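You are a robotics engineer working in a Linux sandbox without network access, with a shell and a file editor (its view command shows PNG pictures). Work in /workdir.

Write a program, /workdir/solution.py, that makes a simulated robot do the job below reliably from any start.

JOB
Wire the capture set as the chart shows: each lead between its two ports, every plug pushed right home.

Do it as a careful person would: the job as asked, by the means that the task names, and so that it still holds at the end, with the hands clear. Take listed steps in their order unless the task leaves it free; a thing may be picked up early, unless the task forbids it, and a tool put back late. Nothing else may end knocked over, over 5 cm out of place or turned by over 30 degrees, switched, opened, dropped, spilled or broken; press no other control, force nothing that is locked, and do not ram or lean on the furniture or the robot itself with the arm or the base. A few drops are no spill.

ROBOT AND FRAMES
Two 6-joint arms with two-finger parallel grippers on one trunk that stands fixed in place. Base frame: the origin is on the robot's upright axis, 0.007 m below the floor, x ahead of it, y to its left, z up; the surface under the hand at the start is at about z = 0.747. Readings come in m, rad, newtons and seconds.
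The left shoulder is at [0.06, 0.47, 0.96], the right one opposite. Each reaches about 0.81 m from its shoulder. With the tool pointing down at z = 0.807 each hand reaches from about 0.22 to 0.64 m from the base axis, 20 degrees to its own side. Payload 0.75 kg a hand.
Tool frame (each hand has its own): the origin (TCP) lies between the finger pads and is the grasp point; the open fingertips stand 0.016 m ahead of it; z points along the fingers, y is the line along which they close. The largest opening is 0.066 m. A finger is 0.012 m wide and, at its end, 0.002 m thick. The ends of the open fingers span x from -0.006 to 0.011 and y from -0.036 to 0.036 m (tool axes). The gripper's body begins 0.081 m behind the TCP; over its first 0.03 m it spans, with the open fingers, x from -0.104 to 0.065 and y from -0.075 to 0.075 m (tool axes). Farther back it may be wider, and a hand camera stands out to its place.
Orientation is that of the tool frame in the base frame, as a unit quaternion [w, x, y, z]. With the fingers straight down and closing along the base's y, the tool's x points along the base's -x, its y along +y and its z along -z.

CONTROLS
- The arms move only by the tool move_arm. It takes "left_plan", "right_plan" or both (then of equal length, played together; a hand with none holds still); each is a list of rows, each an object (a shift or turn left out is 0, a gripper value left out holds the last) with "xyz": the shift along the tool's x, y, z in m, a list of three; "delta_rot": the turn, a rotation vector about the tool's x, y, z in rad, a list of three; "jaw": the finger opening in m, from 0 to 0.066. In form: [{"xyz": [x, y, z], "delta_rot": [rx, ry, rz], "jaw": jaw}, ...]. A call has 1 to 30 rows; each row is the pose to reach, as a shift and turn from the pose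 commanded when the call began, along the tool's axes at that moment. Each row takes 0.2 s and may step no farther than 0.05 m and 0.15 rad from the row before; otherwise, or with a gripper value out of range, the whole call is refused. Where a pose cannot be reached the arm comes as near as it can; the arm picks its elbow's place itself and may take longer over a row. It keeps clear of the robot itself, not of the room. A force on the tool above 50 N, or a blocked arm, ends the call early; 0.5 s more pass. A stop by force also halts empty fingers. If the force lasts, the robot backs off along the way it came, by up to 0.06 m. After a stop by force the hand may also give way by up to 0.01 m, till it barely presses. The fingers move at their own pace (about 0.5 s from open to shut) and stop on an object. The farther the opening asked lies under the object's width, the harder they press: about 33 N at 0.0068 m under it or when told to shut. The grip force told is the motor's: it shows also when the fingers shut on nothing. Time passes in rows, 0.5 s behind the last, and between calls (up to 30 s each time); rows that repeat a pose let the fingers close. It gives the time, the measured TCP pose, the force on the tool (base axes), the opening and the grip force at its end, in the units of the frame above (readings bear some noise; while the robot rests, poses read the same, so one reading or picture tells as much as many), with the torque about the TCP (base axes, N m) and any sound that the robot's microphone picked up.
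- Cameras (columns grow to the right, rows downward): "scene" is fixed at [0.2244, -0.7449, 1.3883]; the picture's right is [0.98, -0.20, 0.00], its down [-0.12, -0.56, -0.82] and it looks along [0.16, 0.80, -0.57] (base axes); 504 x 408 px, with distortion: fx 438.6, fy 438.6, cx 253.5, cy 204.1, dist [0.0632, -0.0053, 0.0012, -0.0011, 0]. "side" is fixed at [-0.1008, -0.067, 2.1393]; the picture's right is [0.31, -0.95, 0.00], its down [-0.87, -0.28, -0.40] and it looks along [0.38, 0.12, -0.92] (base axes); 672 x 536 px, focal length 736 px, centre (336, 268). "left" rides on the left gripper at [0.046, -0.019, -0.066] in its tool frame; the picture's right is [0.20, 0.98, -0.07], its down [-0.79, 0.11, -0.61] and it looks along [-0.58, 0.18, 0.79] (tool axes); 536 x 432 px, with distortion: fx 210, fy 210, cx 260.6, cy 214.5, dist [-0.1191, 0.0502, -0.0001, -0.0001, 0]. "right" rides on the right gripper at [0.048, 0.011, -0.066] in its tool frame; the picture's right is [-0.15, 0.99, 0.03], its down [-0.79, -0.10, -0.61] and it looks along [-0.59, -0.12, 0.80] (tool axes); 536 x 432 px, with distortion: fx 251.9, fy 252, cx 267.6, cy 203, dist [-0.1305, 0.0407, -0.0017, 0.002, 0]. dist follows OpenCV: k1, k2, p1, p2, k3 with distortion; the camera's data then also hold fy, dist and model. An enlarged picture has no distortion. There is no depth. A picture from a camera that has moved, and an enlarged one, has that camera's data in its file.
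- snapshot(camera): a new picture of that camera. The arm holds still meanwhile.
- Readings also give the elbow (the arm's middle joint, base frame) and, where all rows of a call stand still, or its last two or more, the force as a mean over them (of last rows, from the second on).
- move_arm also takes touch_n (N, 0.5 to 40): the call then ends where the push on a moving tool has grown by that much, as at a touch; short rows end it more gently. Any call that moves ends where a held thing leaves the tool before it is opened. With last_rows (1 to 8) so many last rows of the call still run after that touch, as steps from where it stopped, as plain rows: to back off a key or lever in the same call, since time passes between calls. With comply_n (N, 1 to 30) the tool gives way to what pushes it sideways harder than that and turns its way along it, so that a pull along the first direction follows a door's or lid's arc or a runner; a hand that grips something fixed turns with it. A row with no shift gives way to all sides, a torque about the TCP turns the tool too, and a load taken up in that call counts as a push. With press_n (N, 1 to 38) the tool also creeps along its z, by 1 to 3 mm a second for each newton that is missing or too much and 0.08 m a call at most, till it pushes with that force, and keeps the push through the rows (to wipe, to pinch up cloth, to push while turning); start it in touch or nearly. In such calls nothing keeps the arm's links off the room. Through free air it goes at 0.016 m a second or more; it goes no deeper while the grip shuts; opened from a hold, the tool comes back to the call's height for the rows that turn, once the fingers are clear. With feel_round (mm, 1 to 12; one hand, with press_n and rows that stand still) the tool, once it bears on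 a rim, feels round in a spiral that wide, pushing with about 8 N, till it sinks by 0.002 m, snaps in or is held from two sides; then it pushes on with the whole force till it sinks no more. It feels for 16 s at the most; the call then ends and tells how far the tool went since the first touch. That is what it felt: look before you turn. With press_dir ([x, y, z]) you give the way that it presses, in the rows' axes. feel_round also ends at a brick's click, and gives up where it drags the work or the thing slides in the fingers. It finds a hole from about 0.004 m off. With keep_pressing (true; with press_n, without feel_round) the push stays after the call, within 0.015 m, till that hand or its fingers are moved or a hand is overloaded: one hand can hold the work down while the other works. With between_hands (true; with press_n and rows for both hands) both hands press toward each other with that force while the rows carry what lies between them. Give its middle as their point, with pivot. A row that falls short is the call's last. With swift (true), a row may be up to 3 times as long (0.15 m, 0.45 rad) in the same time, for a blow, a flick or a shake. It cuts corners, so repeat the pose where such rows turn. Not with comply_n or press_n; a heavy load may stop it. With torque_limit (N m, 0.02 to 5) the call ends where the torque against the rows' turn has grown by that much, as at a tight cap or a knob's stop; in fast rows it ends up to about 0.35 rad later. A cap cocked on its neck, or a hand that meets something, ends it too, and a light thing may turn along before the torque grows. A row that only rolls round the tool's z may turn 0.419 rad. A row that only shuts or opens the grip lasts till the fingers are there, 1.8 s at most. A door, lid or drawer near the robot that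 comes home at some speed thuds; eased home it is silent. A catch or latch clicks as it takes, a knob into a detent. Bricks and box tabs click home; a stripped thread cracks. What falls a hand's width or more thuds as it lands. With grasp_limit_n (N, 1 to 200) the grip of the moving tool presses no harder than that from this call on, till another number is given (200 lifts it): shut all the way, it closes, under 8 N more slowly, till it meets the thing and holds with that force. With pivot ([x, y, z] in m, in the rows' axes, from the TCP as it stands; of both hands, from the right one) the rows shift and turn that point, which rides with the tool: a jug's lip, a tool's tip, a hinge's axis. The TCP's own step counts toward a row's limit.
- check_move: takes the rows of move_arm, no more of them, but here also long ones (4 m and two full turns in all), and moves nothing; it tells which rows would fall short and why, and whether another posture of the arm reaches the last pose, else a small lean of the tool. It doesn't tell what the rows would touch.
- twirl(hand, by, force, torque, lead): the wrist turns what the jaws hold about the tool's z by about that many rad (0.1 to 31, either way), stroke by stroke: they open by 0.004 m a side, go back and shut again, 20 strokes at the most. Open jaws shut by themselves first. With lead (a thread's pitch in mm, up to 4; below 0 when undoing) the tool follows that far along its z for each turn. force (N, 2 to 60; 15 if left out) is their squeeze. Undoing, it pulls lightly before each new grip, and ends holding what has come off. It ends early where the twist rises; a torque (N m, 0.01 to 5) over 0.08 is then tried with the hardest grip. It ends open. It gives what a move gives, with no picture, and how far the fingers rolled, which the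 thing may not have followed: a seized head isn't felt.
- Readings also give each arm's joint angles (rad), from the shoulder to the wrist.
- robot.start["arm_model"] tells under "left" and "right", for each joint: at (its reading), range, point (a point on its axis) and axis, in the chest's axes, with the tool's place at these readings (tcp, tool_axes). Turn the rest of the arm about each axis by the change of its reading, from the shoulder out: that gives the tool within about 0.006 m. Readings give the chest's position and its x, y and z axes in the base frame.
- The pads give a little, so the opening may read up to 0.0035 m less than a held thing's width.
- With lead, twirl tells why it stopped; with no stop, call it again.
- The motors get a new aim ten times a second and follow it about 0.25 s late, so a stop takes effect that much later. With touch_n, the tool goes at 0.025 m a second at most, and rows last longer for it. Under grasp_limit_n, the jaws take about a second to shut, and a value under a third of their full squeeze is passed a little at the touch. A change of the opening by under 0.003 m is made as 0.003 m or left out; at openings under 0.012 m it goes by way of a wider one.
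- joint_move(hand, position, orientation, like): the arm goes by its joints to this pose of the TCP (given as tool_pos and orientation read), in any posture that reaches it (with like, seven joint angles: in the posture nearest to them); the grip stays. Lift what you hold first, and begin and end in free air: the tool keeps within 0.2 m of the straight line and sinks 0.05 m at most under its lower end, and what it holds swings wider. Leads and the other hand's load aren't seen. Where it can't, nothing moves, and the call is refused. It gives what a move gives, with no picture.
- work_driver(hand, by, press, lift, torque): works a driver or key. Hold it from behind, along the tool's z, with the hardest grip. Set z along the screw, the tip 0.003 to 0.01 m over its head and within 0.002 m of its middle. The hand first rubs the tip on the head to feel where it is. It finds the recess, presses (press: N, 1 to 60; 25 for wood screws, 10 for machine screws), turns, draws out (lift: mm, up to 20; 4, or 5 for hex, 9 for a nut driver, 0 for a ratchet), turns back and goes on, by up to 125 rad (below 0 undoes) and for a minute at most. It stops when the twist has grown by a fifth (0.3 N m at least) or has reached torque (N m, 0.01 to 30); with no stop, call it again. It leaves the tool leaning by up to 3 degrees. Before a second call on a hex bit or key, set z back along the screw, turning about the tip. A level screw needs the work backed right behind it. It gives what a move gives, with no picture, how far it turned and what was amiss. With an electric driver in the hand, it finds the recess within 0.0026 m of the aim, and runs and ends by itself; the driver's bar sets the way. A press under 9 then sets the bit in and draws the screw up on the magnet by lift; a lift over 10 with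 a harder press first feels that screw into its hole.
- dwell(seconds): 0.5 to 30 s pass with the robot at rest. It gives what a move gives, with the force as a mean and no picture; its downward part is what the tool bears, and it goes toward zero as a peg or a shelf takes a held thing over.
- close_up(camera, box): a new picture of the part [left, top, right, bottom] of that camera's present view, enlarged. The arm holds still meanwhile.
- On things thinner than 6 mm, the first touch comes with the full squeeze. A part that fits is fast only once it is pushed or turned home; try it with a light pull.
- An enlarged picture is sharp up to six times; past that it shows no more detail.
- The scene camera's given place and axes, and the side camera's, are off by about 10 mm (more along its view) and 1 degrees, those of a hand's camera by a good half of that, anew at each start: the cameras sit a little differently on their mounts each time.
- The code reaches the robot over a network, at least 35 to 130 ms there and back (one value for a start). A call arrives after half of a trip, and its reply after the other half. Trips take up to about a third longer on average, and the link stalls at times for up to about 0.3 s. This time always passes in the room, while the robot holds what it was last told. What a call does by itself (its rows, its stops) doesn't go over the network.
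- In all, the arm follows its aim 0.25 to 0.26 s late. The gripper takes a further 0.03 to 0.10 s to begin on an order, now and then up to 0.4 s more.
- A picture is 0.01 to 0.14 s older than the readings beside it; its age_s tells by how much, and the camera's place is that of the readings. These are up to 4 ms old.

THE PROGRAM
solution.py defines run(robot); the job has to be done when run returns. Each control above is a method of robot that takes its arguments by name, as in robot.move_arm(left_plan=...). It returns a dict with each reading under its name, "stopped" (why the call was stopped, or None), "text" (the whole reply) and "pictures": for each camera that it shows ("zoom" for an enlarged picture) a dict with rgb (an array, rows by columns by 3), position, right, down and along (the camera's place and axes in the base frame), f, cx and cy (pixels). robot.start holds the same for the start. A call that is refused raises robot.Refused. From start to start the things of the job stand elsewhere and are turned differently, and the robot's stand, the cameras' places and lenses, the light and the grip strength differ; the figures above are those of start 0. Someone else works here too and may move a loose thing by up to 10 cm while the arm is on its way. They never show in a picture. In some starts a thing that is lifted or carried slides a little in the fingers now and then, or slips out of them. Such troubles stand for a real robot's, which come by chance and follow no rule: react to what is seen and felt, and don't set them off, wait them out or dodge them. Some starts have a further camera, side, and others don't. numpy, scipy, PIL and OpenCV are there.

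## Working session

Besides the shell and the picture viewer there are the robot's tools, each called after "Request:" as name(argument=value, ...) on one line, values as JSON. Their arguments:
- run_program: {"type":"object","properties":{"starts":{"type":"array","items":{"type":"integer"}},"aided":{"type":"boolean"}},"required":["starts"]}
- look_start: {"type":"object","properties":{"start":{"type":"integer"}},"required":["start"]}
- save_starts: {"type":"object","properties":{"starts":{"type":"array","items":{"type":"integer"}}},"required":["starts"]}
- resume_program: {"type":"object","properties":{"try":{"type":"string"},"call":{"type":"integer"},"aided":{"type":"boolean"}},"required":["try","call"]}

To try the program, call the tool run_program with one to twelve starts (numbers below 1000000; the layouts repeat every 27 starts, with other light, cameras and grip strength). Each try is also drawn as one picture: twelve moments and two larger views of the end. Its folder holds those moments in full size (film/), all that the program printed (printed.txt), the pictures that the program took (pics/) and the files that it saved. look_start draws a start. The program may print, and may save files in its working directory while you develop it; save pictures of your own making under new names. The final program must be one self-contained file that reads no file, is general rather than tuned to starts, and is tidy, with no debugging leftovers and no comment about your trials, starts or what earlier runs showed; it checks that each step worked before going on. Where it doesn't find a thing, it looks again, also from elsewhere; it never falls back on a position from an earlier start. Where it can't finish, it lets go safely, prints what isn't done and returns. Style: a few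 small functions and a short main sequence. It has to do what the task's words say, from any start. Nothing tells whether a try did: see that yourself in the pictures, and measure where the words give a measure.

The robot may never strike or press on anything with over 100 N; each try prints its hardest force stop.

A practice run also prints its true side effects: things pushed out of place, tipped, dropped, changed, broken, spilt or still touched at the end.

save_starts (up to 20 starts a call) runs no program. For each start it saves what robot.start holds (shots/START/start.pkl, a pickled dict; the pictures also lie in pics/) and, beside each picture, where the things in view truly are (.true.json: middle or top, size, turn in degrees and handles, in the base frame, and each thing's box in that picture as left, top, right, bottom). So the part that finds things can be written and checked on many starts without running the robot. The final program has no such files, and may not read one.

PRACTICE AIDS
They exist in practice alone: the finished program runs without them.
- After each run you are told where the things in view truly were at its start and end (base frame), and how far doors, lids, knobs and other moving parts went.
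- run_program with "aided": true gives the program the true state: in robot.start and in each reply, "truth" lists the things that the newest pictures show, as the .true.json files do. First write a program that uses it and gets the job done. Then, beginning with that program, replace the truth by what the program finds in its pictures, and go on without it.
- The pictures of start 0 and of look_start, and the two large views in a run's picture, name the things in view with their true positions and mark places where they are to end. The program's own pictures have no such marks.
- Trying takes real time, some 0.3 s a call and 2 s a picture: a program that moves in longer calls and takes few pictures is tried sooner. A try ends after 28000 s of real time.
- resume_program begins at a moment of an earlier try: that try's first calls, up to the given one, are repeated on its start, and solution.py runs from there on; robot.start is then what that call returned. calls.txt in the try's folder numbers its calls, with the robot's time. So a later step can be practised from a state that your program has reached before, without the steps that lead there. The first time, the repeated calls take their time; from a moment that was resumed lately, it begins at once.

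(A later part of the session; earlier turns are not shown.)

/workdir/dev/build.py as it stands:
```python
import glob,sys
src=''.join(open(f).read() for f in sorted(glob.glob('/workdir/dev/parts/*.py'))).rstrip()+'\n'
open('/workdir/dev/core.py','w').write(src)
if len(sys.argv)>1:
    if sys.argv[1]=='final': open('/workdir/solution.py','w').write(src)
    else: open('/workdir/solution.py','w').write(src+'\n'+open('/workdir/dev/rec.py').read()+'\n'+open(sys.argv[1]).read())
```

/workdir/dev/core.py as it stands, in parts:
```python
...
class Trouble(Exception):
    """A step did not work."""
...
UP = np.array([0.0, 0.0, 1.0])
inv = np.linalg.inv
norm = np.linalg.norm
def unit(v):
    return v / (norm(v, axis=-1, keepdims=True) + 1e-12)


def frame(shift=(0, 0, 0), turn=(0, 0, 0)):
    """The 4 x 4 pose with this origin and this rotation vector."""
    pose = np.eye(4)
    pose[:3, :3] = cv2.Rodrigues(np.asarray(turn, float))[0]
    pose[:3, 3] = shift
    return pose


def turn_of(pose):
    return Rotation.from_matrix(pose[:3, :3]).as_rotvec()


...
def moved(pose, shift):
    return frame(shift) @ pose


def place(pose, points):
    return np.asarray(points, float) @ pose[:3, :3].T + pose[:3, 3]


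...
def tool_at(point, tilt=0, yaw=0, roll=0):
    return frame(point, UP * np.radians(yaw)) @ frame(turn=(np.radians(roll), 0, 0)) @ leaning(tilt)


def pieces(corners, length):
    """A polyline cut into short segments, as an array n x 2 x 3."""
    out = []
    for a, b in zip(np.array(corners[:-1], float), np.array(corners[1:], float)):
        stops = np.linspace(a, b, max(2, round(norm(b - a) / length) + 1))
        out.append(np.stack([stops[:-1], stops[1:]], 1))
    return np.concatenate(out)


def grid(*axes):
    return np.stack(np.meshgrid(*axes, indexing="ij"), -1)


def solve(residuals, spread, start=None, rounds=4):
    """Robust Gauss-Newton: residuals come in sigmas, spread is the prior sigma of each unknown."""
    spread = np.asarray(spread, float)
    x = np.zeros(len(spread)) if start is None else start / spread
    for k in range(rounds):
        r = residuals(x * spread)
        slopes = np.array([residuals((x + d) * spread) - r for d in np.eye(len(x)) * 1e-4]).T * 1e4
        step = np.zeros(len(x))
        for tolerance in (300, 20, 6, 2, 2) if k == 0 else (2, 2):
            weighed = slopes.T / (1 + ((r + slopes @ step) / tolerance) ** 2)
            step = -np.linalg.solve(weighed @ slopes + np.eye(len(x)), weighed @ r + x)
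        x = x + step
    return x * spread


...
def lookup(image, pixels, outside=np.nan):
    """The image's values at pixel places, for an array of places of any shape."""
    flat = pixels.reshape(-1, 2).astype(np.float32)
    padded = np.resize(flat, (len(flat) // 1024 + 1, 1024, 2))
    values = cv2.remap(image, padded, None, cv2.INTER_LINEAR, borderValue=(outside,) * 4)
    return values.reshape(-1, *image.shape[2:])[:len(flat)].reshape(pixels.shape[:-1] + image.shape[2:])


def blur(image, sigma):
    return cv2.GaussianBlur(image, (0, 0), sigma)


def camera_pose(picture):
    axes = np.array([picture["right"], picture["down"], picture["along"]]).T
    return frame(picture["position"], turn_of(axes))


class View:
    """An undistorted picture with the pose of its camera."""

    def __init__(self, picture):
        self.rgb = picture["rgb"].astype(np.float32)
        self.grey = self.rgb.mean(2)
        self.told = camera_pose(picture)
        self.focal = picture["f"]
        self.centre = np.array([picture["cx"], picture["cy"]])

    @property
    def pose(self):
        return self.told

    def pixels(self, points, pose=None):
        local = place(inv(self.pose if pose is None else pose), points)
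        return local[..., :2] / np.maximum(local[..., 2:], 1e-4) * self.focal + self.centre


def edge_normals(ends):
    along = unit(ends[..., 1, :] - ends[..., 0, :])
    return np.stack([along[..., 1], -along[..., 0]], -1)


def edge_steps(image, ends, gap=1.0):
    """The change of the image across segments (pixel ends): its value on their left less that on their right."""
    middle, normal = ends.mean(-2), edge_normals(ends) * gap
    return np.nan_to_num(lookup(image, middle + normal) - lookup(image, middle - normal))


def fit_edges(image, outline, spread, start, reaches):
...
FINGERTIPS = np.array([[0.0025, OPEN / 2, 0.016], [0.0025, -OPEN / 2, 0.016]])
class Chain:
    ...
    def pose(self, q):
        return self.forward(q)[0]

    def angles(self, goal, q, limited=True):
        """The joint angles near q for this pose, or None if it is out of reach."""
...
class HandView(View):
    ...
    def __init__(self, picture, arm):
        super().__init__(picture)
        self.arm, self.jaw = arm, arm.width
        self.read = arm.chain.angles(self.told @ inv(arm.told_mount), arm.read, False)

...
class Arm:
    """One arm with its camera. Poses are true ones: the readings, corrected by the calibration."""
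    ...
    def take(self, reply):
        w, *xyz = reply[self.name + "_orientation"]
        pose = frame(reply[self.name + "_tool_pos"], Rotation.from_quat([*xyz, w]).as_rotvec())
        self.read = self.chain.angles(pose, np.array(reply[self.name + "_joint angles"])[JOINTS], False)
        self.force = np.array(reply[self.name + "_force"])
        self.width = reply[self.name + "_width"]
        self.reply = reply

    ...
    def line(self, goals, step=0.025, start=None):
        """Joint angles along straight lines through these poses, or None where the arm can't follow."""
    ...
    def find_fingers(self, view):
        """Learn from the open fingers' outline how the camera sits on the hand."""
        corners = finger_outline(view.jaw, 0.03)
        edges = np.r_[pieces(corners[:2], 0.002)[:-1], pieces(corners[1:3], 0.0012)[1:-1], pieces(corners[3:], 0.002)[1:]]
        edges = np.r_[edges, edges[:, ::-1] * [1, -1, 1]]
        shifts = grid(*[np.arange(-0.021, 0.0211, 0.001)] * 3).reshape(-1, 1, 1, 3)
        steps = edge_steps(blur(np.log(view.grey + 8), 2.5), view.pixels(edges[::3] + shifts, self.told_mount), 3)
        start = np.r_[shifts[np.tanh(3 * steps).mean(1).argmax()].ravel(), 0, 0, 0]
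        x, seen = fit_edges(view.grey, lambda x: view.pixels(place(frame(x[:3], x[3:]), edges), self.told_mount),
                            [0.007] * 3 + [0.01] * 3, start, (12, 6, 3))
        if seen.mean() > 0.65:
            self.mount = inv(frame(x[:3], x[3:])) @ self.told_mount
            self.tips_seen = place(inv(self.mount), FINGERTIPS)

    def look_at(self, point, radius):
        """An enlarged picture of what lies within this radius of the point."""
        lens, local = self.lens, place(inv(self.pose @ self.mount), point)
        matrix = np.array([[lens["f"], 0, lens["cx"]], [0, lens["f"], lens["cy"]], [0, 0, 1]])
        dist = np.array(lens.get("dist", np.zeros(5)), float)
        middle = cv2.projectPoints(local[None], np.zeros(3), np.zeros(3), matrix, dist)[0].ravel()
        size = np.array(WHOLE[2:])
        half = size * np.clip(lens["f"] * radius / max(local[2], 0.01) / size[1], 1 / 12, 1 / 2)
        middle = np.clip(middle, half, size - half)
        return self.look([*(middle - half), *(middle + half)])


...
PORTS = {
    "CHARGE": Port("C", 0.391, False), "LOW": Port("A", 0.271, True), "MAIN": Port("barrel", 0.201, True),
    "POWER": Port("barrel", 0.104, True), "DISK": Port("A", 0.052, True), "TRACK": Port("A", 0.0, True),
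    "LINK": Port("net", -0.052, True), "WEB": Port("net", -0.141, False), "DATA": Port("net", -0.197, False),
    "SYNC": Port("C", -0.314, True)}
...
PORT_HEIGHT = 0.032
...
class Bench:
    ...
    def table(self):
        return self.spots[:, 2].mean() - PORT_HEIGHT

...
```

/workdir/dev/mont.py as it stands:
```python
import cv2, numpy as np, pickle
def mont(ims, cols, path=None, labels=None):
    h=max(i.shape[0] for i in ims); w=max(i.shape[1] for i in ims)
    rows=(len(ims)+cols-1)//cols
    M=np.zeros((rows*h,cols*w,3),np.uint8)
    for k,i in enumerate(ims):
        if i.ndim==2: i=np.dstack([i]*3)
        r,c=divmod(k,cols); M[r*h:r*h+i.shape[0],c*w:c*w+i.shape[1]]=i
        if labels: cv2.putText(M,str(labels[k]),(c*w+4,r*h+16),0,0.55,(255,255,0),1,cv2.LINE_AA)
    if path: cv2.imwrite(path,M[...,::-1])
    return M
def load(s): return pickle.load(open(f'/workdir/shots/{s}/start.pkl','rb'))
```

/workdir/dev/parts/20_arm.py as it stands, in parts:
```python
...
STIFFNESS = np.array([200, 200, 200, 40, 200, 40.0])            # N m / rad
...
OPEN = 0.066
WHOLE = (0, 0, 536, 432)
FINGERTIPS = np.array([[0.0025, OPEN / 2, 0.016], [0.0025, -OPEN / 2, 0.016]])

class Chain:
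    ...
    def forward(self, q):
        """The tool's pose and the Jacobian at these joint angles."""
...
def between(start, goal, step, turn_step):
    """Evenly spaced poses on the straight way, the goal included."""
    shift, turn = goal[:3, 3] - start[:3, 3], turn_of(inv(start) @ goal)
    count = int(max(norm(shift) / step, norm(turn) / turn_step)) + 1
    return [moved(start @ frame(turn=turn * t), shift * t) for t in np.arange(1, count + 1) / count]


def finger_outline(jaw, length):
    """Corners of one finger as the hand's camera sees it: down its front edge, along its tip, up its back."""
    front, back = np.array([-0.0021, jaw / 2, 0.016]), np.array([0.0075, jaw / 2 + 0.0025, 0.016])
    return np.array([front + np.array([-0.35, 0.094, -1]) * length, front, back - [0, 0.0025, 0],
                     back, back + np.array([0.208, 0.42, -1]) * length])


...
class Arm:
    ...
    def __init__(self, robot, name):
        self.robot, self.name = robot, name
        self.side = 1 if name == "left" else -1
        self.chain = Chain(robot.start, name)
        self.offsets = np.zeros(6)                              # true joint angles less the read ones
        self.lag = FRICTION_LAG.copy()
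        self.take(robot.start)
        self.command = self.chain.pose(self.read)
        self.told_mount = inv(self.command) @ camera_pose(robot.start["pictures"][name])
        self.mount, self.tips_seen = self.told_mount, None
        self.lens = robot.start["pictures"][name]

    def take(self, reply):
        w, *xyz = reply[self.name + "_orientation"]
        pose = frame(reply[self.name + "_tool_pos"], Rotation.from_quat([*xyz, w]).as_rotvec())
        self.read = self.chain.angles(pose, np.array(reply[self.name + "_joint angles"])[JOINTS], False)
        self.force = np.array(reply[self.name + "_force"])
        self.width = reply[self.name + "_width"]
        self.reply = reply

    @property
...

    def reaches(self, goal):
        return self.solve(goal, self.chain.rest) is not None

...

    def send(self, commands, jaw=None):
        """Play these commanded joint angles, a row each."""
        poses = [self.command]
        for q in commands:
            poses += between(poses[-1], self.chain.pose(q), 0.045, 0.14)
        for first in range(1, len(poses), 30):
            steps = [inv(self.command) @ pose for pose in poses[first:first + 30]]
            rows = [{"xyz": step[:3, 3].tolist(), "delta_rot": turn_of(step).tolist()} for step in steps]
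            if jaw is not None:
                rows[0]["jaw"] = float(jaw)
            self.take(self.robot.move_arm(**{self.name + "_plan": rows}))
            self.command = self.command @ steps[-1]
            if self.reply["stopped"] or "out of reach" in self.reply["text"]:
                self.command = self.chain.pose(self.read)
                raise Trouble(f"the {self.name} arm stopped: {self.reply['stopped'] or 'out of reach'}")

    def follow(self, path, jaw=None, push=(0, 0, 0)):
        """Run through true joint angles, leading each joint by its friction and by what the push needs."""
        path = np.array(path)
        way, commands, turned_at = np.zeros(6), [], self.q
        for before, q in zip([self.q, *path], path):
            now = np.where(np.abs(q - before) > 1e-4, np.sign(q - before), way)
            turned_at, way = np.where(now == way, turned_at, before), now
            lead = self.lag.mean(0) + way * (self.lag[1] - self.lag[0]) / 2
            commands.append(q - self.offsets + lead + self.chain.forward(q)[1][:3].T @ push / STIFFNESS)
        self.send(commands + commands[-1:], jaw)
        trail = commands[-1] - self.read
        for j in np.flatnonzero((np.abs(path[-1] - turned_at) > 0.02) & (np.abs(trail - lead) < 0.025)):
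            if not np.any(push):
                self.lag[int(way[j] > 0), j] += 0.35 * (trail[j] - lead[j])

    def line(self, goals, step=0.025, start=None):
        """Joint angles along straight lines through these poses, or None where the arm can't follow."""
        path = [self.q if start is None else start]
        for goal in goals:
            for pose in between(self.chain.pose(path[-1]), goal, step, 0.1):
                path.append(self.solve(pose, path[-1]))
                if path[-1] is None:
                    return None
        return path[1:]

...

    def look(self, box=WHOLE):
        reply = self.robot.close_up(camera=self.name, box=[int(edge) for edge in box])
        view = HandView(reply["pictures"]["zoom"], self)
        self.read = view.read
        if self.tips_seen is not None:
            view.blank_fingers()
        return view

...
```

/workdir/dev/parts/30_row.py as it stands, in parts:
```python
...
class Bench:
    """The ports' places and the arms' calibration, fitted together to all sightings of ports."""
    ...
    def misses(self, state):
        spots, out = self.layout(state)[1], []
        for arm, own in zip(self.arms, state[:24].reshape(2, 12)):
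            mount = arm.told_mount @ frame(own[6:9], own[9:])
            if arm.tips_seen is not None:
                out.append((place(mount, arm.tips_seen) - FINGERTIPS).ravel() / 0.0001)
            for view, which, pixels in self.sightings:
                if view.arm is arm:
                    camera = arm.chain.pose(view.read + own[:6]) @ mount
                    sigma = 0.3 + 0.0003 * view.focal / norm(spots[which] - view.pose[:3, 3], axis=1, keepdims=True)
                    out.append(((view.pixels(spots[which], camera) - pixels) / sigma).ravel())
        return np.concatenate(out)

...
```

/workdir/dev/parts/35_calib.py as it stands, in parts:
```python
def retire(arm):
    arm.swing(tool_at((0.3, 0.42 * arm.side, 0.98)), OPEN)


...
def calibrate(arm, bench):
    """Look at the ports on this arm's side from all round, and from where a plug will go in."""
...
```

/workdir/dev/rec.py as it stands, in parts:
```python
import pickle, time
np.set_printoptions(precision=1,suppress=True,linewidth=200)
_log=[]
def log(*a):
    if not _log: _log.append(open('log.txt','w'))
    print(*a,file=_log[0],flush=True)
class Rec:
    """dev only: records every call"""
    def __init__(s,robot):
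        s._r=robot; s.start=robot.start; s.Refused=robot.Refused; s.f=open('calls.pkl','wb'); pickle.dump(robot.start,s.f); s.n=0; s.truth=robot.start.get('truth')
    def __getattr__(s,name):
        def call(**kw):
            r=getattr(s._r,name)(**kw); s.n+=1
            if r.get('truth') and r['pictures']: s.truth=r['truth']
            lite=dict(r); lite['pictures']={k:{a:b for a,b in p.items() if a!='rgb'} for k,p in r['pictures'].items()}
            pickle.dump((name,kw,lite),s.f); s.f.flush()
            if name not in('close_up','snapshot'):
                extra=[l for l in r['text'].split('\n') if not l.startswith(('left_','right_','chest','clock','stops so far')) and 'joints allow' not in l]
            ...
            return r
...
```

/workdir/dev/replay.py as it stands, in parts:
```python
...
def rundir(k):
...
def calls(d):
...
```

View /workdir/view/a.png

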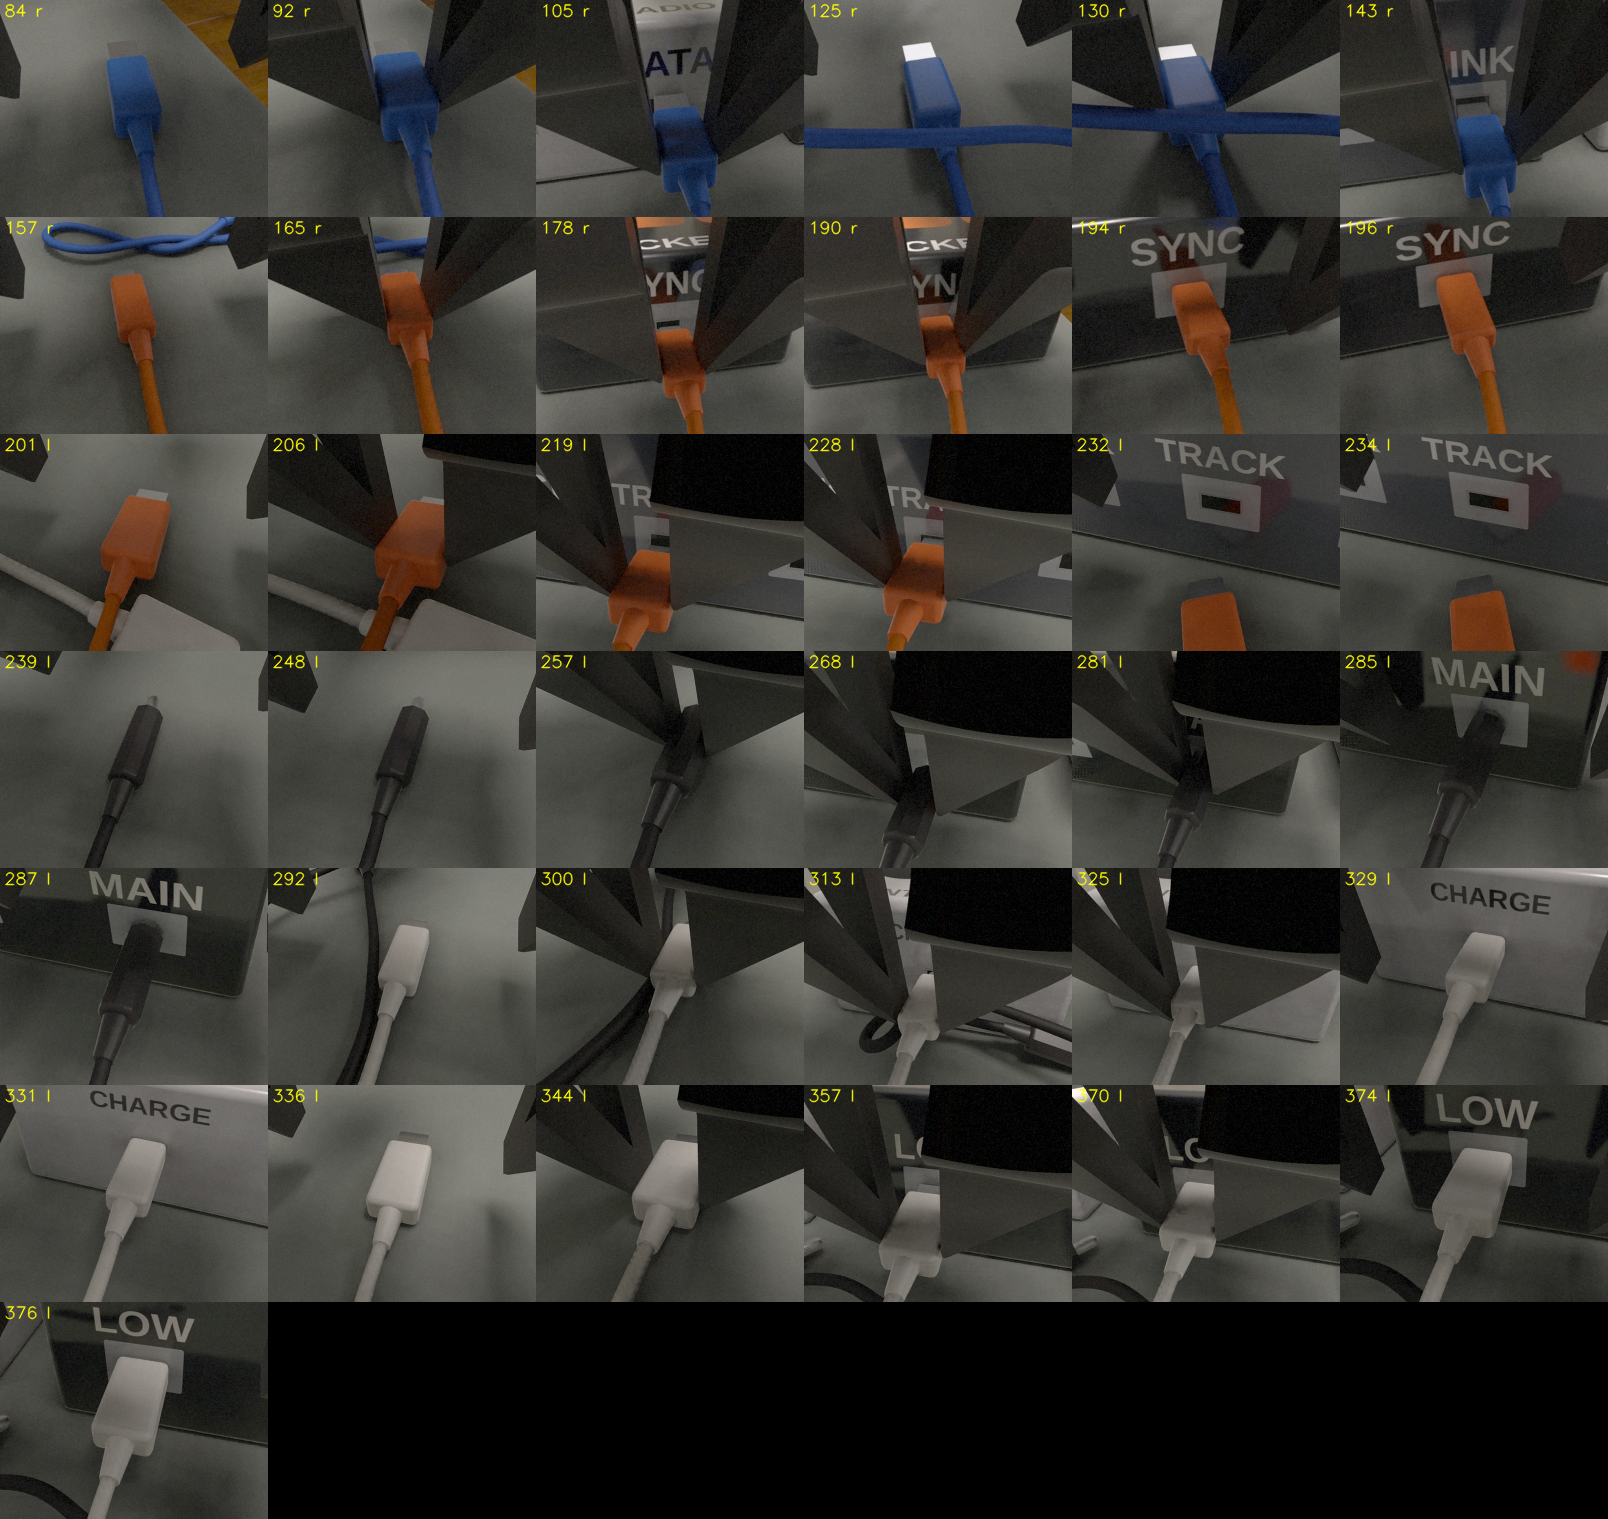

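```bash
cd /workdir/dev && cat > an11.py <<'E'
from cal import *
def lagdata(d):
    st,C=calls(d)
    class R: start=st
    A={h:Arm(R,h) for h in ('left','right')}; D={'left':[],'right':[]}
    for n,kw,r in C:
        if n!='move_arm': continue
        h='left' if 'left_plan' in kw else 'right'; a=A[h]; q=a.read; Q=[a.chain.angles(a.command,q,False)]
        for row in kw[h+'_plan']:
            P=a.command@frame(row['xyz'],row['delta_rot']); q=a.chain.angles(P,q,False); Q.append(q)
        q0=a.read; a.take(r); a.command=P
        if r['stopped']: a.command=a.chain.pose(a.read); continue
        Q=np.array(Q)
        if len(Q)>3 and norm(a.force)<14 and a.pose[2,3]>0.775: D[h].append((Q[-2]-Q[-3],Q[-1]-a.read,a.read-q0,a.read))
    return {h:np.array(v) for h,v in D.items()}
if __name__=='__main__':
  rows=[]
  for d in sys.argv[1:]:
    for h,X in lagdata(rundir(d)).items():
        row=[]
        for j in range(6):
            im=np.full((220,280,3),255,np.uint8); cv2.line(im,(140,0),(140,220),(200,200,200)); 
            for k in (-30,-20,-10,0,10,20): cv2.line(im,(0,90-k*3),(280,90-k*3),(220,220,220) if k else (120,120,120))
            for v,l,m,q in X[:,:,j]:
                if abs(m)>0.01: cv2.circle(im,(int(140+np.sign(v)*np.sqrt(abs(v))*400),int(90-l*3000)),2,(255,0,0) if m>0 else (0,0,255),-1)
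            im[:,-1]=0; im[-1]=0; row.append(im)
        rows.append(np.hstack(row))
  cv2.imwrite('/workdir/view/a.png',np.vstack(rows))
E
python3 an11.py 011_start0 010_start12
```

```text
(no output)
```

View /workdir/view/a.png

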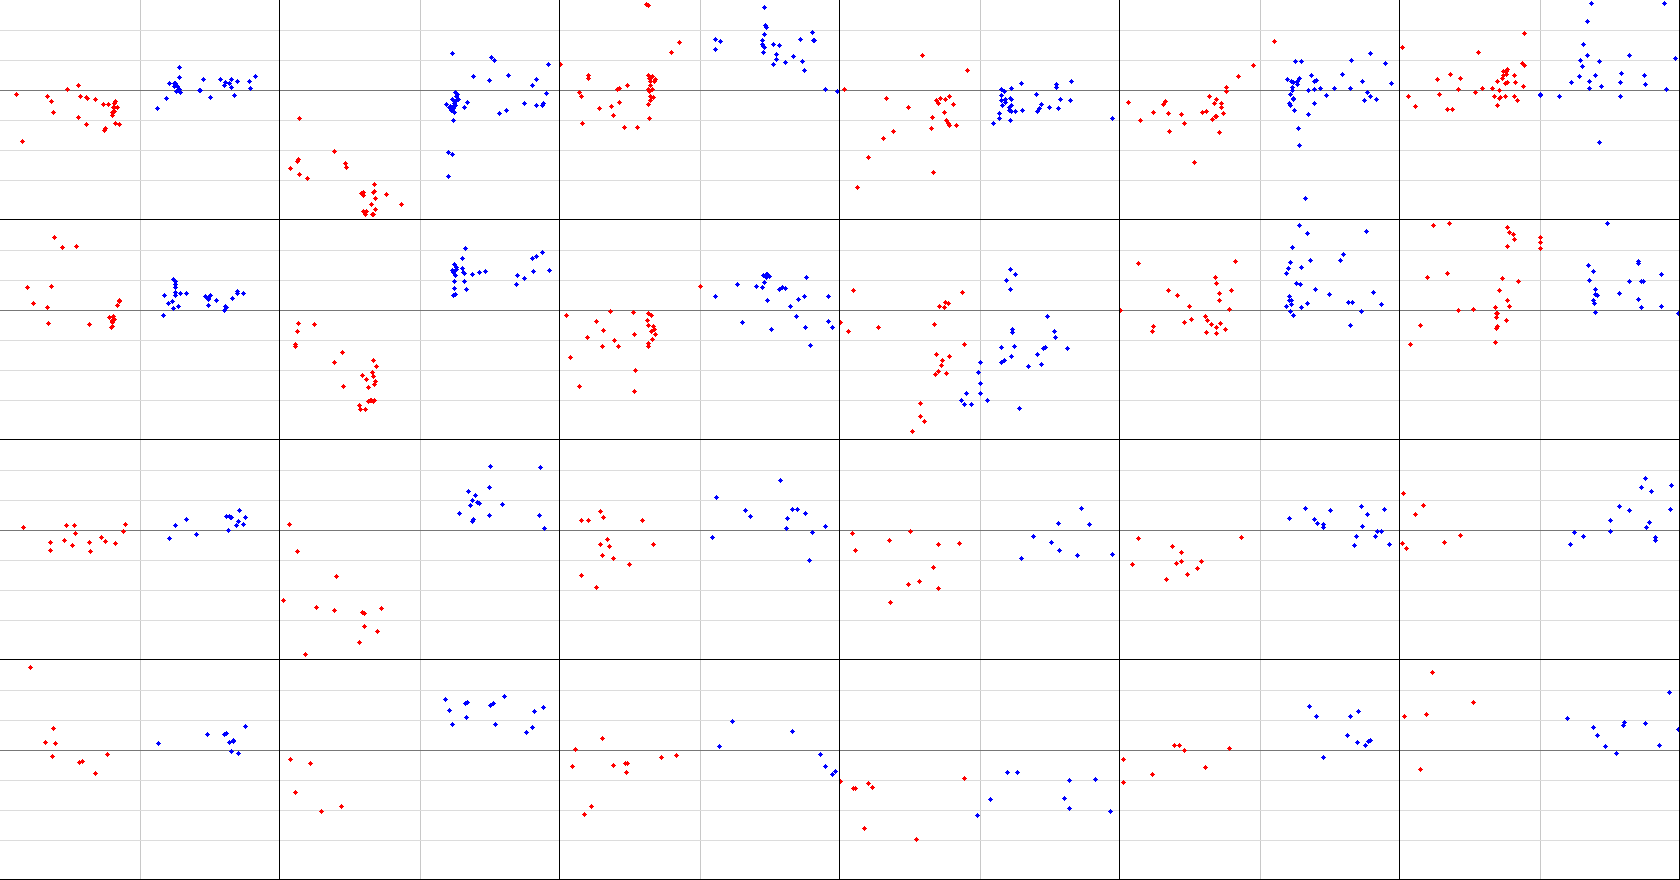

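```bash
cd /workdir/dev && cp -r parts parts_v1 && cp core.py core_v1.py && python3 - <<'E'
p='/workdir/dev/parts/10_geom.py'; s=open(p).read()
a=s.index('def pieces'); b=s.index('def grid')
s=s[:a]+'''def pieces(start, end, count):
    """A line cut into segments, as an array count x 2 x coordinates."""
    stops = np.linspace(start, end, count + 1)
    return np.stack([stops[:-1], stops[1:]], 1)


'''+s[b:]
s=s.replace('''def solve(residuals''','''def search(score, reach, step):
    """The best of the values within reach, by ever finer grids, and its score."""
    tries = grid(*[np.arange(-round(r / s), round(r / s) + 1) * s for r, s in zip(reach, step)])
    for finer in (2, 4, 8, 16):
        tries = tries.reshape(-1, len(step))
        scores = score(tries)
        best = tries[scores.argmax()]
        tries = best + grid(*[np.arange(-2, 3) * s / finer if r else [0] for r, s in zip(reach, step)])
    return best, scores.max()


def solve(residuals''')
a=s.index('class View')
s=s[:a]+'''class View:
    """An undistorted picture with the pose of its camera; what it doesn't show is NaN."""

    def __init__(self, rgb, pose, focal, centre):
        self.rgb, self.told, self.focal, self.centre = np.float32(rgb), pose, focal, np.array(centre)
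        self.grey = self.rgb.mean(2)

    @property
    def pose(self):
        return self.told

    def pixels(self, points, pose=None):
        local = place(inv(self.pose if pose is None else pose), points)
        return local[..., :2] / np.maximum(local[..., 2:], 1e-4) * self.focal + self.centre

    def around(self, point, radius):
        """The part round this point, seen head-on at four pixels to the millimetre."""
        local, half = place(inv(self.pose), point), round(radius * 4000)
        pose = self.pose @ frame(turn=unit(np.cross(UP, local)) * np.arccos(unit(local)[2]))
        rays = grid(np.arange(-half, half), np.arange(-half, half), [4000 * norm(local)])[:, :, 0].swapaxes(0, 1)
        return View(lookup(self.rgb, self.pixels(place(pose, rays))), pose, 4000 * norm(local), (half, half))


def edge_steps(image, ends, gap):
    """The change of the image across segments (pixel ends): its value on their left less that on their right."""
    middle, normal = ends.mean(-2), unit(ends[..., 1, :] - ends[..., 0, :])[..., ::-1] * [gap, -gap]
    return np.nan_to_num(lookup(image, middle + normal) - lookup(image, middle - normal))


'''
s=s.replace('''    return np.asarray(points, float) @ pose[:3, :3].T + pose[:3, 3]''','''    return (np.reshape(points, (-1, 3)) @ pose[:3, :3].T + pose[:3, 3]).reshape(np.shape(points))''')
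open(p,'w').write(s)

p='/workdir/dev/parts/20_arm.py'; s=open(p).read()
s=s.replace('''        super().__init__(picture)
''','''        super().__init__(picture["rgb"], camera_pose(picture), picture["f"], (picture["cx"], picture["cy"]))
''')
a=s.index('        edges = np.r_[pieces(corners[:2]'); b=s.index('    def look_at(')
s=s[:a]+'''        edges = np.r_[pieces(*corners[:2], 10), pieces(*corners[1:3], 5), pieces(*corners[3:], 10)]
        edges = np.r_[edges, edges[:, ::-1] * [1, -1, 1]]
        image = blur(view.grey, 2) / (np.median(view.grey) + 8)
        shift, fit = search(lambda shifts: np.tanh(3 * edge_steps(
            image, view.pixels(edges + shifts[:, None, None], self.told_mount), 2)).mean(1), [0.024] * 3, [0.0012] * 3)
        log('fingers', shift * 1000, round(fit, 2))
        if fit > 0.35:
            self.mount = moved(self.told_mount, -shift)
            self.tips_seen = place(inv(self.mount), FINGERTIPS)

'''+s[b:].rstrip()+'\n\n\n'
open(p,'w').write(s)
E
cat > parts/40_plug.py <<'E'
# ---------------------------------------------------------------- plugs

CHART = {"white": ("CHARGE", "LOW"), "black": ("MAIN", "POWER"), "orange": ("TRACK", "SYNC"), "blue": ("LINK", "DATA")}

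# A plug's frame has its origin in the middle of the body, x towards the nose and z up.
Shape = namedtuple("Shape", "length width height rounding nose")
SHAPES = {"A": Shape(0.027, 0.017, 0.0097, 0.0018, 0.008), "C": Shape(0.0235, 0.0124, 0.0085, 0.0018, 0.0065),
          "net": Shape(0.025, 0.015, 0.013, 0.0018, 0.011), "barrel": Shape(0.027, 0.0114, 0.0114, 0.0057, 0.009)}
Plug = namedtuple("Plug", "colour kind pose fit")
CELL = 0.001


def silhouette(shape, eyes):
    """Segments round a plug's body and boot as they show from each of these places in its frame."""
    half, strokes = np.array(shape[:3]) / 2, []
    for axis, count, radius in ((0, 12, shape.rounding), (1, 6, 0.0018), (2, 1, 0.0018)):
        end = np.eye(3)[axis] * half * (0.8 if axis == 0 else 1.1 - 1.4 * shape.rounding / shape.height)
        inner = (half - radius) * (end == 0)
        strokes.append(pieces([*-end, *inner, radius], [*end, *inner, radius], count))
    strokes.append(pieces([-half[0] - 0.004, 0, 0, 0, 0, 0, 0.0032], [-half[0] - 0.016, 0, 0, 0, 0, 0, 0.002], 7))
    strokes = np.concatenate(strokes + [stroke[:, ::-1] for stroke in strokes])
    spine, inner, radius = strokes[..., :3], strokes[..., 3:6], strokes[..., 6:]
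    outward = unit(np.cross(eyes[:, None] - spine[:, 0], spine[:, 1] - spine[:, 0]))[:, :, None]
    return spine + np.sign(outward) * inner + radius * outward


def unlike(rgb, colour):
    """A picture that is dark where things have this colour, by about 1 against the table."""
    red, green, blue = np.moveaxis(np.log(rgb + 8), -1, 0)
    return {"orange": (green + blue) / 2 - red, "blue": red - blue,
            "black": 1.3 * np.maximum(red, blue), "white": -2 * np.minimum(red, blue)}[colour]


def fit_plug(view, plug, reach):
    """The plug where its outline fits the view best, within reach (shifts, then turns, in its frame) of its pose."""
    view = view.around(plug.pose[:3, 3], 0.035 + max(reach[:3]))
    image = unlike(blur(view.rgb, 2), plug.colour)
    camera = inv(plug.pose) @ view.pose

    def score(tries):
        turns, which = np.unique(tries[:, 3:], axis=0, return_inverse=True)
        axes = Rotation.from_rotvec(turns).as_matrix()
        segments = np.einsum("nij,nskj->nski", axes, silhouette(SHAPES[plug.kind], camera[:3, 3] @ axes))
        ends = view.pixels(segments[which.ravel()] + tries[:, None, None, :3], camera)
        return np.tanh(3 * edge_steps(image, ends, 4)).mean(1)

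    best, fit = search(score, reach, [0.0012] * 3 + [0.1] * 3)
    return plug._replace(pose=plug.pose @ frame(best[:3], best[3:]), fit=fit)


def colour_masks(rgb):
    """Where a map of the table shows each lead's colour."""
    masks = {}
    for colour in CHART:
        image = unlike(blur(rgb, 0.7), colour)
        image = np.uint8(np.clip(np.nan_to_num(image - np.nanmedian(image)) * 40 + 128, 0, 255))
        masks[colour] = (image + 16.0 < cv2.medianBlur(image, 41)) & np.isfinite(rgb[..., 0])
    return masks


class Survey:
    """What lies on the table in front of the boxes: the loose plugs, and a map of all that isn't bare table."""

    def __init__(self, bench):
        self.origin = bench.row @ frame((-0.36, -0.48, 0.004 - PORT_HEIGHT))
        self.points = place(self.origin, grid(np.arange(354), np.arange(1100), [0])[:, :, 0] * CELL)
        self.clutter = np.zeros(self.points.shape[:2], np.float32)
        self.nearest = self.clutter + np.inf
        self.found = []

    def add(self, view, colours):
        rgb = lookup(view.rgb, view.pixels(self.points))
        masks = colour_masks(rgb)
        distance = norm(self.points - view.pose[:3, 3], axis=2) + 0 * blur(rgb[..., 0], 2)
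        better = distance < self.nearest
        self.nearest[better], self.clutter[better] = distance[better], np.any(list(masks.values()), 0)[better]
        for colour in colours:
            bulk = blur(np.float32(masks[colour]), 5)
            peaks = (bulk > 0.5) & (bulk == ndimage.maximum_filter(bulk, 25))
            for point in self.points[peaks][::-1][:8]:
                for kind in {PORTS[name].kind for name in CHART[colour]}:
                    guess = Plug(colour, kind, frame(point + UP * (SHAPES[kind].height / 2 - 0.004)), 0)
                    self.found.append(fit_plug(view, guess, (0.008, 0.008, 0, 0, 0, np.pi)))

    def plugs(self, colour):
        """The separate plugs of this colour, the surest first."""
        kept = []
        for plug in sorted(self.found, key=lambda plug: -plug.fit):
            if plug.colour == colour and plug.fit > 0.3 and all(norm((plug.pose - p.pose)[:3, 3]) > 0.014 for p in kept):
                kept.append(plug)
        return kept


E
python3 - <<'E'
p='/workdir/dev/build.py'
open(p,'w').write('''import glob,sys,re
src=''.join(open(f).read() for f in sorted(glob.glob('/workdir/dev/parts/*.py'))).rstrip()+'\\n'
open('/workdir/dev/core.py','w').write(src+'\\nimport os\\ndef log(*a):\\n    if os.environ.get("V"): print(*a)\\ndef tru(*a): return None\\n')
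if len(sys.argv)>1:
    if sys.argv[1]=='final': open('/workdir/solution.py','w').write(re.sub(r'(?m)^ *log\\(.*\\n','',src))
    else: open('/workdir/solution.py','w').write(src+'\\n'+open('/workdir/dev/rec.py').read()+'\\n'+open(sys.argv[1]).read())
''')
E
python3 build.py; time V=1 python3 cal.py | cut -c1-90 | grep -v '^ \['
```

```text
fingers [ 6.1  1.2 -2.7] 0.81
fingers [ 2.5 -1.6  1.8] 0.9
0 [ 4.1  1.4 -8.4 10.9 -5.4 -1.9 -0.2] 0.44 0.7495 0.746 [[ 0.2  0.   0.1 -0.1 -0.2 -0.1  
fingers [-6.1  3.9 15.6] 0.87
fingers [-2.4  4.6 -2.1] 0.82
1 [ -9.5  -2.4  -3.4 -11.6  -5.8   4.   -1.3] 0.56 0.7317 0.73 [[ 0.  -0.1  0.1  0.1 -0.  
fingers [7.5 1.1 5.5] 0.89
fingers [-1.6  1.5 -3.3] 0.77
2 [-10.4  -3.6  -1.6 -17.3   5.1  -6.8  -0.7] 0.59 0.7453 0.745 [[ 0.1 -0.2  0.1 -0.1 -0. 
fingers [-1.1 -1.2  0.5] 0.89
fingers [-1.6 -3.8 -1.8] 0.79
12 [33.8  2.4 -3.  13.4 -2.8  2.6 -1.1] 0.77 0.7374 0.735 [[-0.1  0.1  0.3  0.  -0.2 -0.2 
fingers [-10.3   0.8   0.1] 0.78
fingers [-3.   0.9  9. ] 0.79
13 [ 2.3  1.5 -3.  -7.1 -1.9  0.5 -1.7] 0.56 0.7364 0.736 [[-0.  -0.1  0.1  0.1 -0.  -0.1 
fingers [ 9.4  3.1 -8. ] 0.72
fingers [ 3.1 -1.1 -8.4] 0.81
17 [-29.9  -1.    3.9 -19.1  -0.1   2.2   0.6] 0.42 0.7355 0.736 [[-0.2 -0.1 -0.1  0.1  0.
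real	1m34.967s
user	2m5.236s
sys	0m5.279s
```

```bash
cd /workdir/dev && python3 - <<'E'
p='/workdir/dev/parts/20_arm.py'; s=open(p).read()
s=s.replace('FINGERTIPS = np.array([[0.0025, OPEN / 2, 0.016], [0.0025, -OPEN / 2, 0.016]])','TIP_CORNERS = np.array([[-0.0021, 0, 0.016], [0.0075, 0, 0.016]])')
s=s.replace('place(inv(self.mount), FINGERTIPS)','place(inv(self.mount), TIP_CORNERS.mean(0))')
s=s.replace('''    front, back = np.array([-0.0021, jaw / 2, 0.016]), np.array([0.0075, jaw / 2 + 0.0025, 0.016])
''','''    front, back = TIP_CORNERS + [[0, jaw / 2, 0], [0, jaw / 2 + 0.0025, 0]]
''')
a=s.index('    def send('); b=s.index('    def look(')
s=s[:a]+'''    def send(self, commands, jaw=None):
        """Play these commanded joint angles, a row each."""
        poses = [self.chain.pose(self.command)]
        for q in commands:
            poses += between(poses[-1], self.chain.pose(q), 0.045, 0.14)
        for first in range(1, len(poses), 30):
            steps = [inv(poses[first - 1]) @ pose for pose in poses[first:first + 30]]
            rows = [{"xyz": step[:3, 3].tolist(), "delta_rot": turn_of(step).tolist()} for step in steps]
            if jaw is not None:
                rows[0]["jaw"] = float(jaw)
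            reply = self.robot.move_arm(**{self.name + "_plan": rows})
            self.take(reply)
            self.snaps += "snap" in reply["text"]
            if reply["stopped"] or "out of reach" in reply["text"]:
                self.command, self.in_step = self.read, False
                raise Trouble(f"the {self.name} arm {reply['stopped'] or 'fell short'}")
        self.command = commands[-1]

    def follow(self, path, jaw=None, push=(0, 0, 0)):
        """Run through true joint angles to a gentle stop, leading each joint by its friction and by the last push."""
        path = [self.q, *path]
        path[-1:] = [path[-1] + (path[-2] - path[-1]) * rest for rest in (0.45, 0.15, 0.04, 0, 0)]
        way, commands, turned_at = np.zeros(6), [], self.q
        for k, (before, q) in enumerate(zip(path, path[1:]), 2 - len(path)):
            now = np.where(np.abs(q - before) > 2e-5, np.sign(q - before), way)
            turned_at, way = np.where(now == way, turned_at, before), now
            lead = self.lag.mean(0) + way * (self.lag[1] - self.lag[0]) / 2
            strain = self.chain.forward(q)[1][:3].T @ push / STIFFNESS * np.interp(k, [-5, -1], [0, 1])
            commands.append(q - self.offsets + lead + strain)
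        self.send(commands, jaw)
        surprise = self.command - self.read - lead
        for j in np.flatnonzero((np.abs(path[-1] - turned_at) > 0.015) & (np.abs(surprise) < 0.025)):
            if not np.any(push):
                self.lag[int(way[j] > 0), j] += 0.4 * surprise[j]

    def line(self, goal, step):
        path = [self.q]
        for pose in between(self.pose, goal, step, 0.1):
            path.append(self.chain.angles(pose, path[-1], False))
        return path[1:]

    def move(self, goal, step=0.01, **how):
        """A short straight move."""
        path = self.line(goal, step)
        if np.abs(np.diff([self.q, *path], axis=0)).max() > 0.6 or norm(self.chain.pose(path[-1]) - goal) > 0.003:
            raise Trouble(f"the {self.name} arm can't go that way")
        self.follow(path, **how)

    def swing(self, goal, jaw=None, step=0.035):
        """A long move: the fingers go straight, the wrist goes by its joints and so stays off its dead point."""
        end = self.solve(goal)
        if end is None:
            raise Trouble(f"the {self.name} arm can't reach there")
        poses = between(self.pose, goal, step, 3 * step)
        path = np.linspace(self.q, end, len(poses) + 1)[1:]
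        for q, (wanted, _) in zip(path, zip(poses, poses)):
            for _ in range(3):
                pose, jacobian = self.chain.forward(q)
                slopes = jacobian[:3, :3]
                q[:3] += np.linalg.solve(slopes.T @ slopes + 1e-3 * np.eye(3), slopes.T @ (wanted - pose)[:3, 3])
        self.follow(path, jaw)

    def press(self, goal, push):
        """Lean towards a pose close by, with this force on top."""
        q = self.chain.angles(goal, self.q, False)
        self.send([q - self.offsets + self.lag.mean(0) + np.tanh((q - self.q) / 0.002) * (self.lag[1] - self.lag[0]) / 2
                   + self.chain.forward(q)[1][:3].T @ push / STIFFNESS] * 2)

    def relax(self):
        self.send(np.linspace(self.command, self.read + self.lag.mean(0), 5)[1:])

    def grip(self, jaw):
        self.send([self.command] * 5, jaw)

    def get_in_step(self):
        """Rows count from the commanded pose, which a stop blurs: name it anew."""
        pose = self.chain.pose(self.command)
        x, y, z, w = Rotation.from_matrix(pose[:3, :3]).as_quat()
        self.take(self.robot.joint_move(hand=self.name, position=pose[:3, 3].tolist(), orientation=[w, x, y, z],
                                        like=np.insert(self.command, 2, 0).tolist()))
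        self.in_step = True

'''.replace("for q, (wanted, _) in zip(path, zip(poses, poses)):","for q, wanted in zip(path, poses):")+s[b:]
s=s.replace('''        self.command = self.chain.pose(self.read)
        self.told_mount = inv(self.command) @''','''        self.command, self.in_step, self.snaps = self.read, False, 0
        self.told_mount = inv(self.pose) @''').replace("        self.reply = reply\n","")
a=s.index('    def reaches('); b=s.index('    def send(')
s=s[:a]+'''    def solve(self, goal):
        q = self.chain.angles(goal, self.chain.rest)
        inside = q is not None and self.chain.limits[5, 0] < q[5] - self.offsets[5] < self.chain.limits[5, 1]
        return q if inside else None

    def reaches(self, goal):
        return self.solve(goal) is not None

'''+s[b:]
open(p,'w').write(s)
p='/workdir/dev/parts/30_row.py'; s=open(p).read()
s=s.replace("(place(mount, arm.tips_seen) - FINGERTIPS).ravel() / 0.0001","(place(mount, arm.tips_seen) - TIP_CORNERS.mean(0)) / 0.0002")
open(p,'w').write(s)
p='/workdir/dev/parts/35_calib.py'; s=open(p).read()
s=s.replace('''def retire(arm):
    arm.swing(tool_at((0.3, 0.42 * arm.side, 0.98)), OPEN)
''','''def retire(arm, bench):
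    """Take the hand up to where it is out of the way and overlooks its half of the table."""
    y = 0.05 + 0.25 * arm.side
    arm.swing(tool_at((np.interp(y, *bench.spots[::-1, 1::-1].T) - 0.22, y, 1.08), 4), OPEN)
    if not arm.in_step:
        arm.get_in_step()
''')
open(p,'w').write(s)
E
cat > exp4.py <<'E'
def run(robot):
    robot=Rec(robot)
    L,R=Arm(robot,'left'),Arm(robot,'right'); B=Bench([L,R])
    retire(R,B); retire(L,B)
    for a in (L,R):
        calibrate(a,B); retire(a,B); log(a.lag*1000)
    log(B.state[:29]*1000, B.misses(B.state).std(), B.table)
    robot.snapshot(camera='scene'); T=robot.truth; V=[]
    for a in (L,R):
        c=a.pose[:3,3]
        for dy in (-0.14,0.14): V.append(a.look_at((c[0]+0.08,c[1]+dy,B.table),0.17))
    for a in (L,R): a.robot=None
    B.sightings=[]
    pickle.dump((B.state,[(np.float16(v.rgb),v.pose,v.focal,v.centre) for v in V],T),open('survey.pkl','wb'))
E
python3 build.py exp4.py; python3 - <<'E'
import sys; sys.path.insert(0,'/workdir/dev')
from cal import *
from mont import load
class R: start=load(0)
for h in('left','right'):
    a=Arm(R,h); print(a.chain.limits.T)
    for x in (0.21,0.23,0.3,0.37): print(h,x,a.solve(tool_at((x,0.05+0.25*a.side,1.08),4)))
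E
```

```text
[[-3.  -1.8  0.1 -1.8  0.2 -3. ]
 [ 3.   1.2  3.1  1.8  2.2  3. ]]
left 0.21 [ 0.9 -0.5  2.  -0.1  1.6  0.9]
left 0.23 [ 0.8 -0.4  1.9 -0.1  1.6  0.8]
left 0.3 [ 0.6 -0.3  1.8 -0.   1.6  0.6]
left 0.37 [ 0.5 -0.1  1.6 -0.   1.6  0.5]
[[-3.  -1.8  0.1 -1.8  0.2 -3. ]
 [ 3.   1.2  3.1  1.8  2.2  3. ]]
right 0.21 [ 1.1 -0.2  1.7 -0.1  1.6  1.1]
right 0.23 [ 1.  -0.2  1.7 -0.1  1.6  1. ]
right 0.3 [ 0.9 -0.   1.5 -0.1  1.6  0.9]
right 0.37 [ 0.7  0.1  1.3 -0.   1.6  0.7]
```

Request:
run_program(starts=[0,2,12], aided=true)

```text
start 0: the program ran to its end; ended at 133 s after 88 calls; force stops 0; side effects: none; picture: runs/012_start0/film.png
truly, at the start (base frame, m): black lead middle [0.34, 0.405, 0.749]; black plug middle [0.444, 0.443, 0.753], turned -99.0 degrees; black plug middle [0.426, 0.335, 0.753], turned -99.0 degrees; white lead middle [0.298, 0.177, 0.748]; white plug middle [0.396, 0.231, 0.751], turned -92.0 degrees; white plug middle [0.391, 0.112, 0.752], turned -94.0 degrees; orange lead middle [0.301, 0.094, 0.749]; orange plug middle [0.422, 0.194, 0.752], turned -93.0 degrees; orange plug middle [0.398, -0.024, 0.751], turned -96.0 degrees; blue lead middle [0.355, -0.248, 0.749]; blue plug middle [0.464, -0.209, 0.753], turned -101.0 degrees; blue plug middle [0.44, -0.327, 0.753], turned -101.0 degrees; wiring chart middle [0.737, 0.354, 0.915], turned -89.0 degrees
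truly, at the end (base frame, m): black lead middle [0.34, 0.405, 0.749]; black plug middle [0.444, 0.443, 0.753], turned -99.0 degrees; black plug middle [0.426, 0.335, 0.753], turned -99.0 degrees; white lead middle [0.298, 0.177, 0.748]; white plug middle [0.396, 0.231, 0.751], turned -92.0 degrees; white plug middle [0.391, 0.112, 0.752], turned -94.0 degrees; orange lead middle [0.301, 0.094, 0.749]; orange plug middle [0.422, 0.194, 0.752], turned -93.0 degrees; orange plug middle [0.398, -0.024, 0.751], turned -96.0 degrees; blue lead middle [0.355, -0.248, 0.749]; blue plug middle [0.464, -0.209, 0.753], turned -101.0 degrees; blue plug middle [0.44, -0.327, 0.753], turned -101.0 degrees

start 2: the program ran to its end; ended at 145 s after 92 calls; force stops 0; side effects: none; picture: runs/012_start2/film.png
truly, at the start (base frame, m): black lead middle [0.302, 0.327, 0.747]; black plug middle [0.391, 0.391, 0.751], turned -84.0 degrees; black plug middle [0.402, 0.282, 0.751], turned -84.0 degrees; white lead middle [0.351, 0.224, 0.747]; white plug middle [0.468, 0.245, 0.749], turned -117.0 degrees; white plug middle [0.414, 0.138, 0.75], turned -117.0 degrees; orange lead middle [0.279, -0.039, 0.747]; orange plug middle [0.401, 0.056, 0.75], turned -97.0 degrees; orange plug middle [0.372, -0.162, 0.749], turned -97.0 degrees; blue lead middle [0.253, -0.224, 0.748]; blue plug middle [0.368, -0.212, 0.752], turned -115.0 degrees; blue plug middle [0.317, -0.321, 0.752], turned -115.0 degrees; tea tray leaflet middle [0.683, -0.212, 0.877], turned 84.0 degrees; wiring chart middle [0.732, 0.298, 0.9], turned -95.0 degrees
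truly, at the end (base frame, m): black lead middle [0.302, 0.327, 0.747]; black plug middle [0.391, 0.391, 0.751], turned -84.0 degrees; black plug middle [0.402, 0.282, 0.751], turned -84.0 degrees; white lead middle [0.351, 0.224, 0.747]; white plug middle [0.468, 0.245, 0.749], turned -117.0 degrees; white plug middle [0.414, 0.138, 0.75], turned -117.0 degrees; orange lead middle [0.279, -0.039, 0.747]; orange plug middle [0.401, 0.056, 0.75], turned -97.0 degrees; orange plug middle [0.372, -0.162, 0.749], turned -97.0 degrees; blue lead middle [0.253, -0.224, 0.748]; blue plug middle [0.368, -0.212, 0.752], turned -115.0 degrees; blue plug middle [0.317, -0.321, 0.752], turned -115.0 degrees

start 12: the program ran to its end; ended at 133 s after 88 calls; force stops 0; side effects: none; picture: runs/012_start12/film.png
truly, at the start (base frame, m): black lead middle [0.437, 0.321, 0.738]; black plug middle [0.539, 0.364, 0.742], turned -98.0 degrees; black plug middle [0.525, 0.254, 0.742], turned -97.0 degrees; white lead middle [0.331, 0.128, 0.739]; white plug middle [0.427, 0.181, 0.741], turned -94.0 degrees; white plug middle [0.427, 0.065, 0.741], turned -93.0 degrees; orange lead middle [0.391, 0.118, 0.738]; orange plug middle [0.535, 0.175, 0.741], turned -113.0 degrees; orange plug middle [0.446, -0.026, 0.74], turned -115.0 degrees; blue lead middle [0.309, -0.212, 0.738]; blue plug middle [0.417, -0.171, 0.742], turned -101.0 degrees; blue plug middle [0.395, -0.289, 0.742], turned -100.0 degrees
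truly, at the end (base frame, m): black lead middle [0.437, 0.321, 0.738]; black plug middle [0.539, 0.364, 0.742], turned -98.0 degrees; black plug middle [0.525, 0.254, 0.742], turned -97.0 degrees; white lead middle [0.331, 0.128, 0.739]; white plug middle [0.427, 0.181, 0.741], turned -94.0 degrees; white plug middle [0.427, 0.065, 0.741], turned -93.0 degrees; orange lead middle [0.391, 0.118, 0.738]; orange plug middle [0.535, 0.175, 0.741], turned -113.0 degrees; orange plug middle [0.446, -0.026, 0.74], turned -115.0 degrees; blue lead middle [0.309, -0.212, 0.738]; blue plug middle [0.417, -0.171, 0.742], turned -101.0 degrees; blue plug middle [0.395, -0.289, 0.742], turned -100.0 degrees
```

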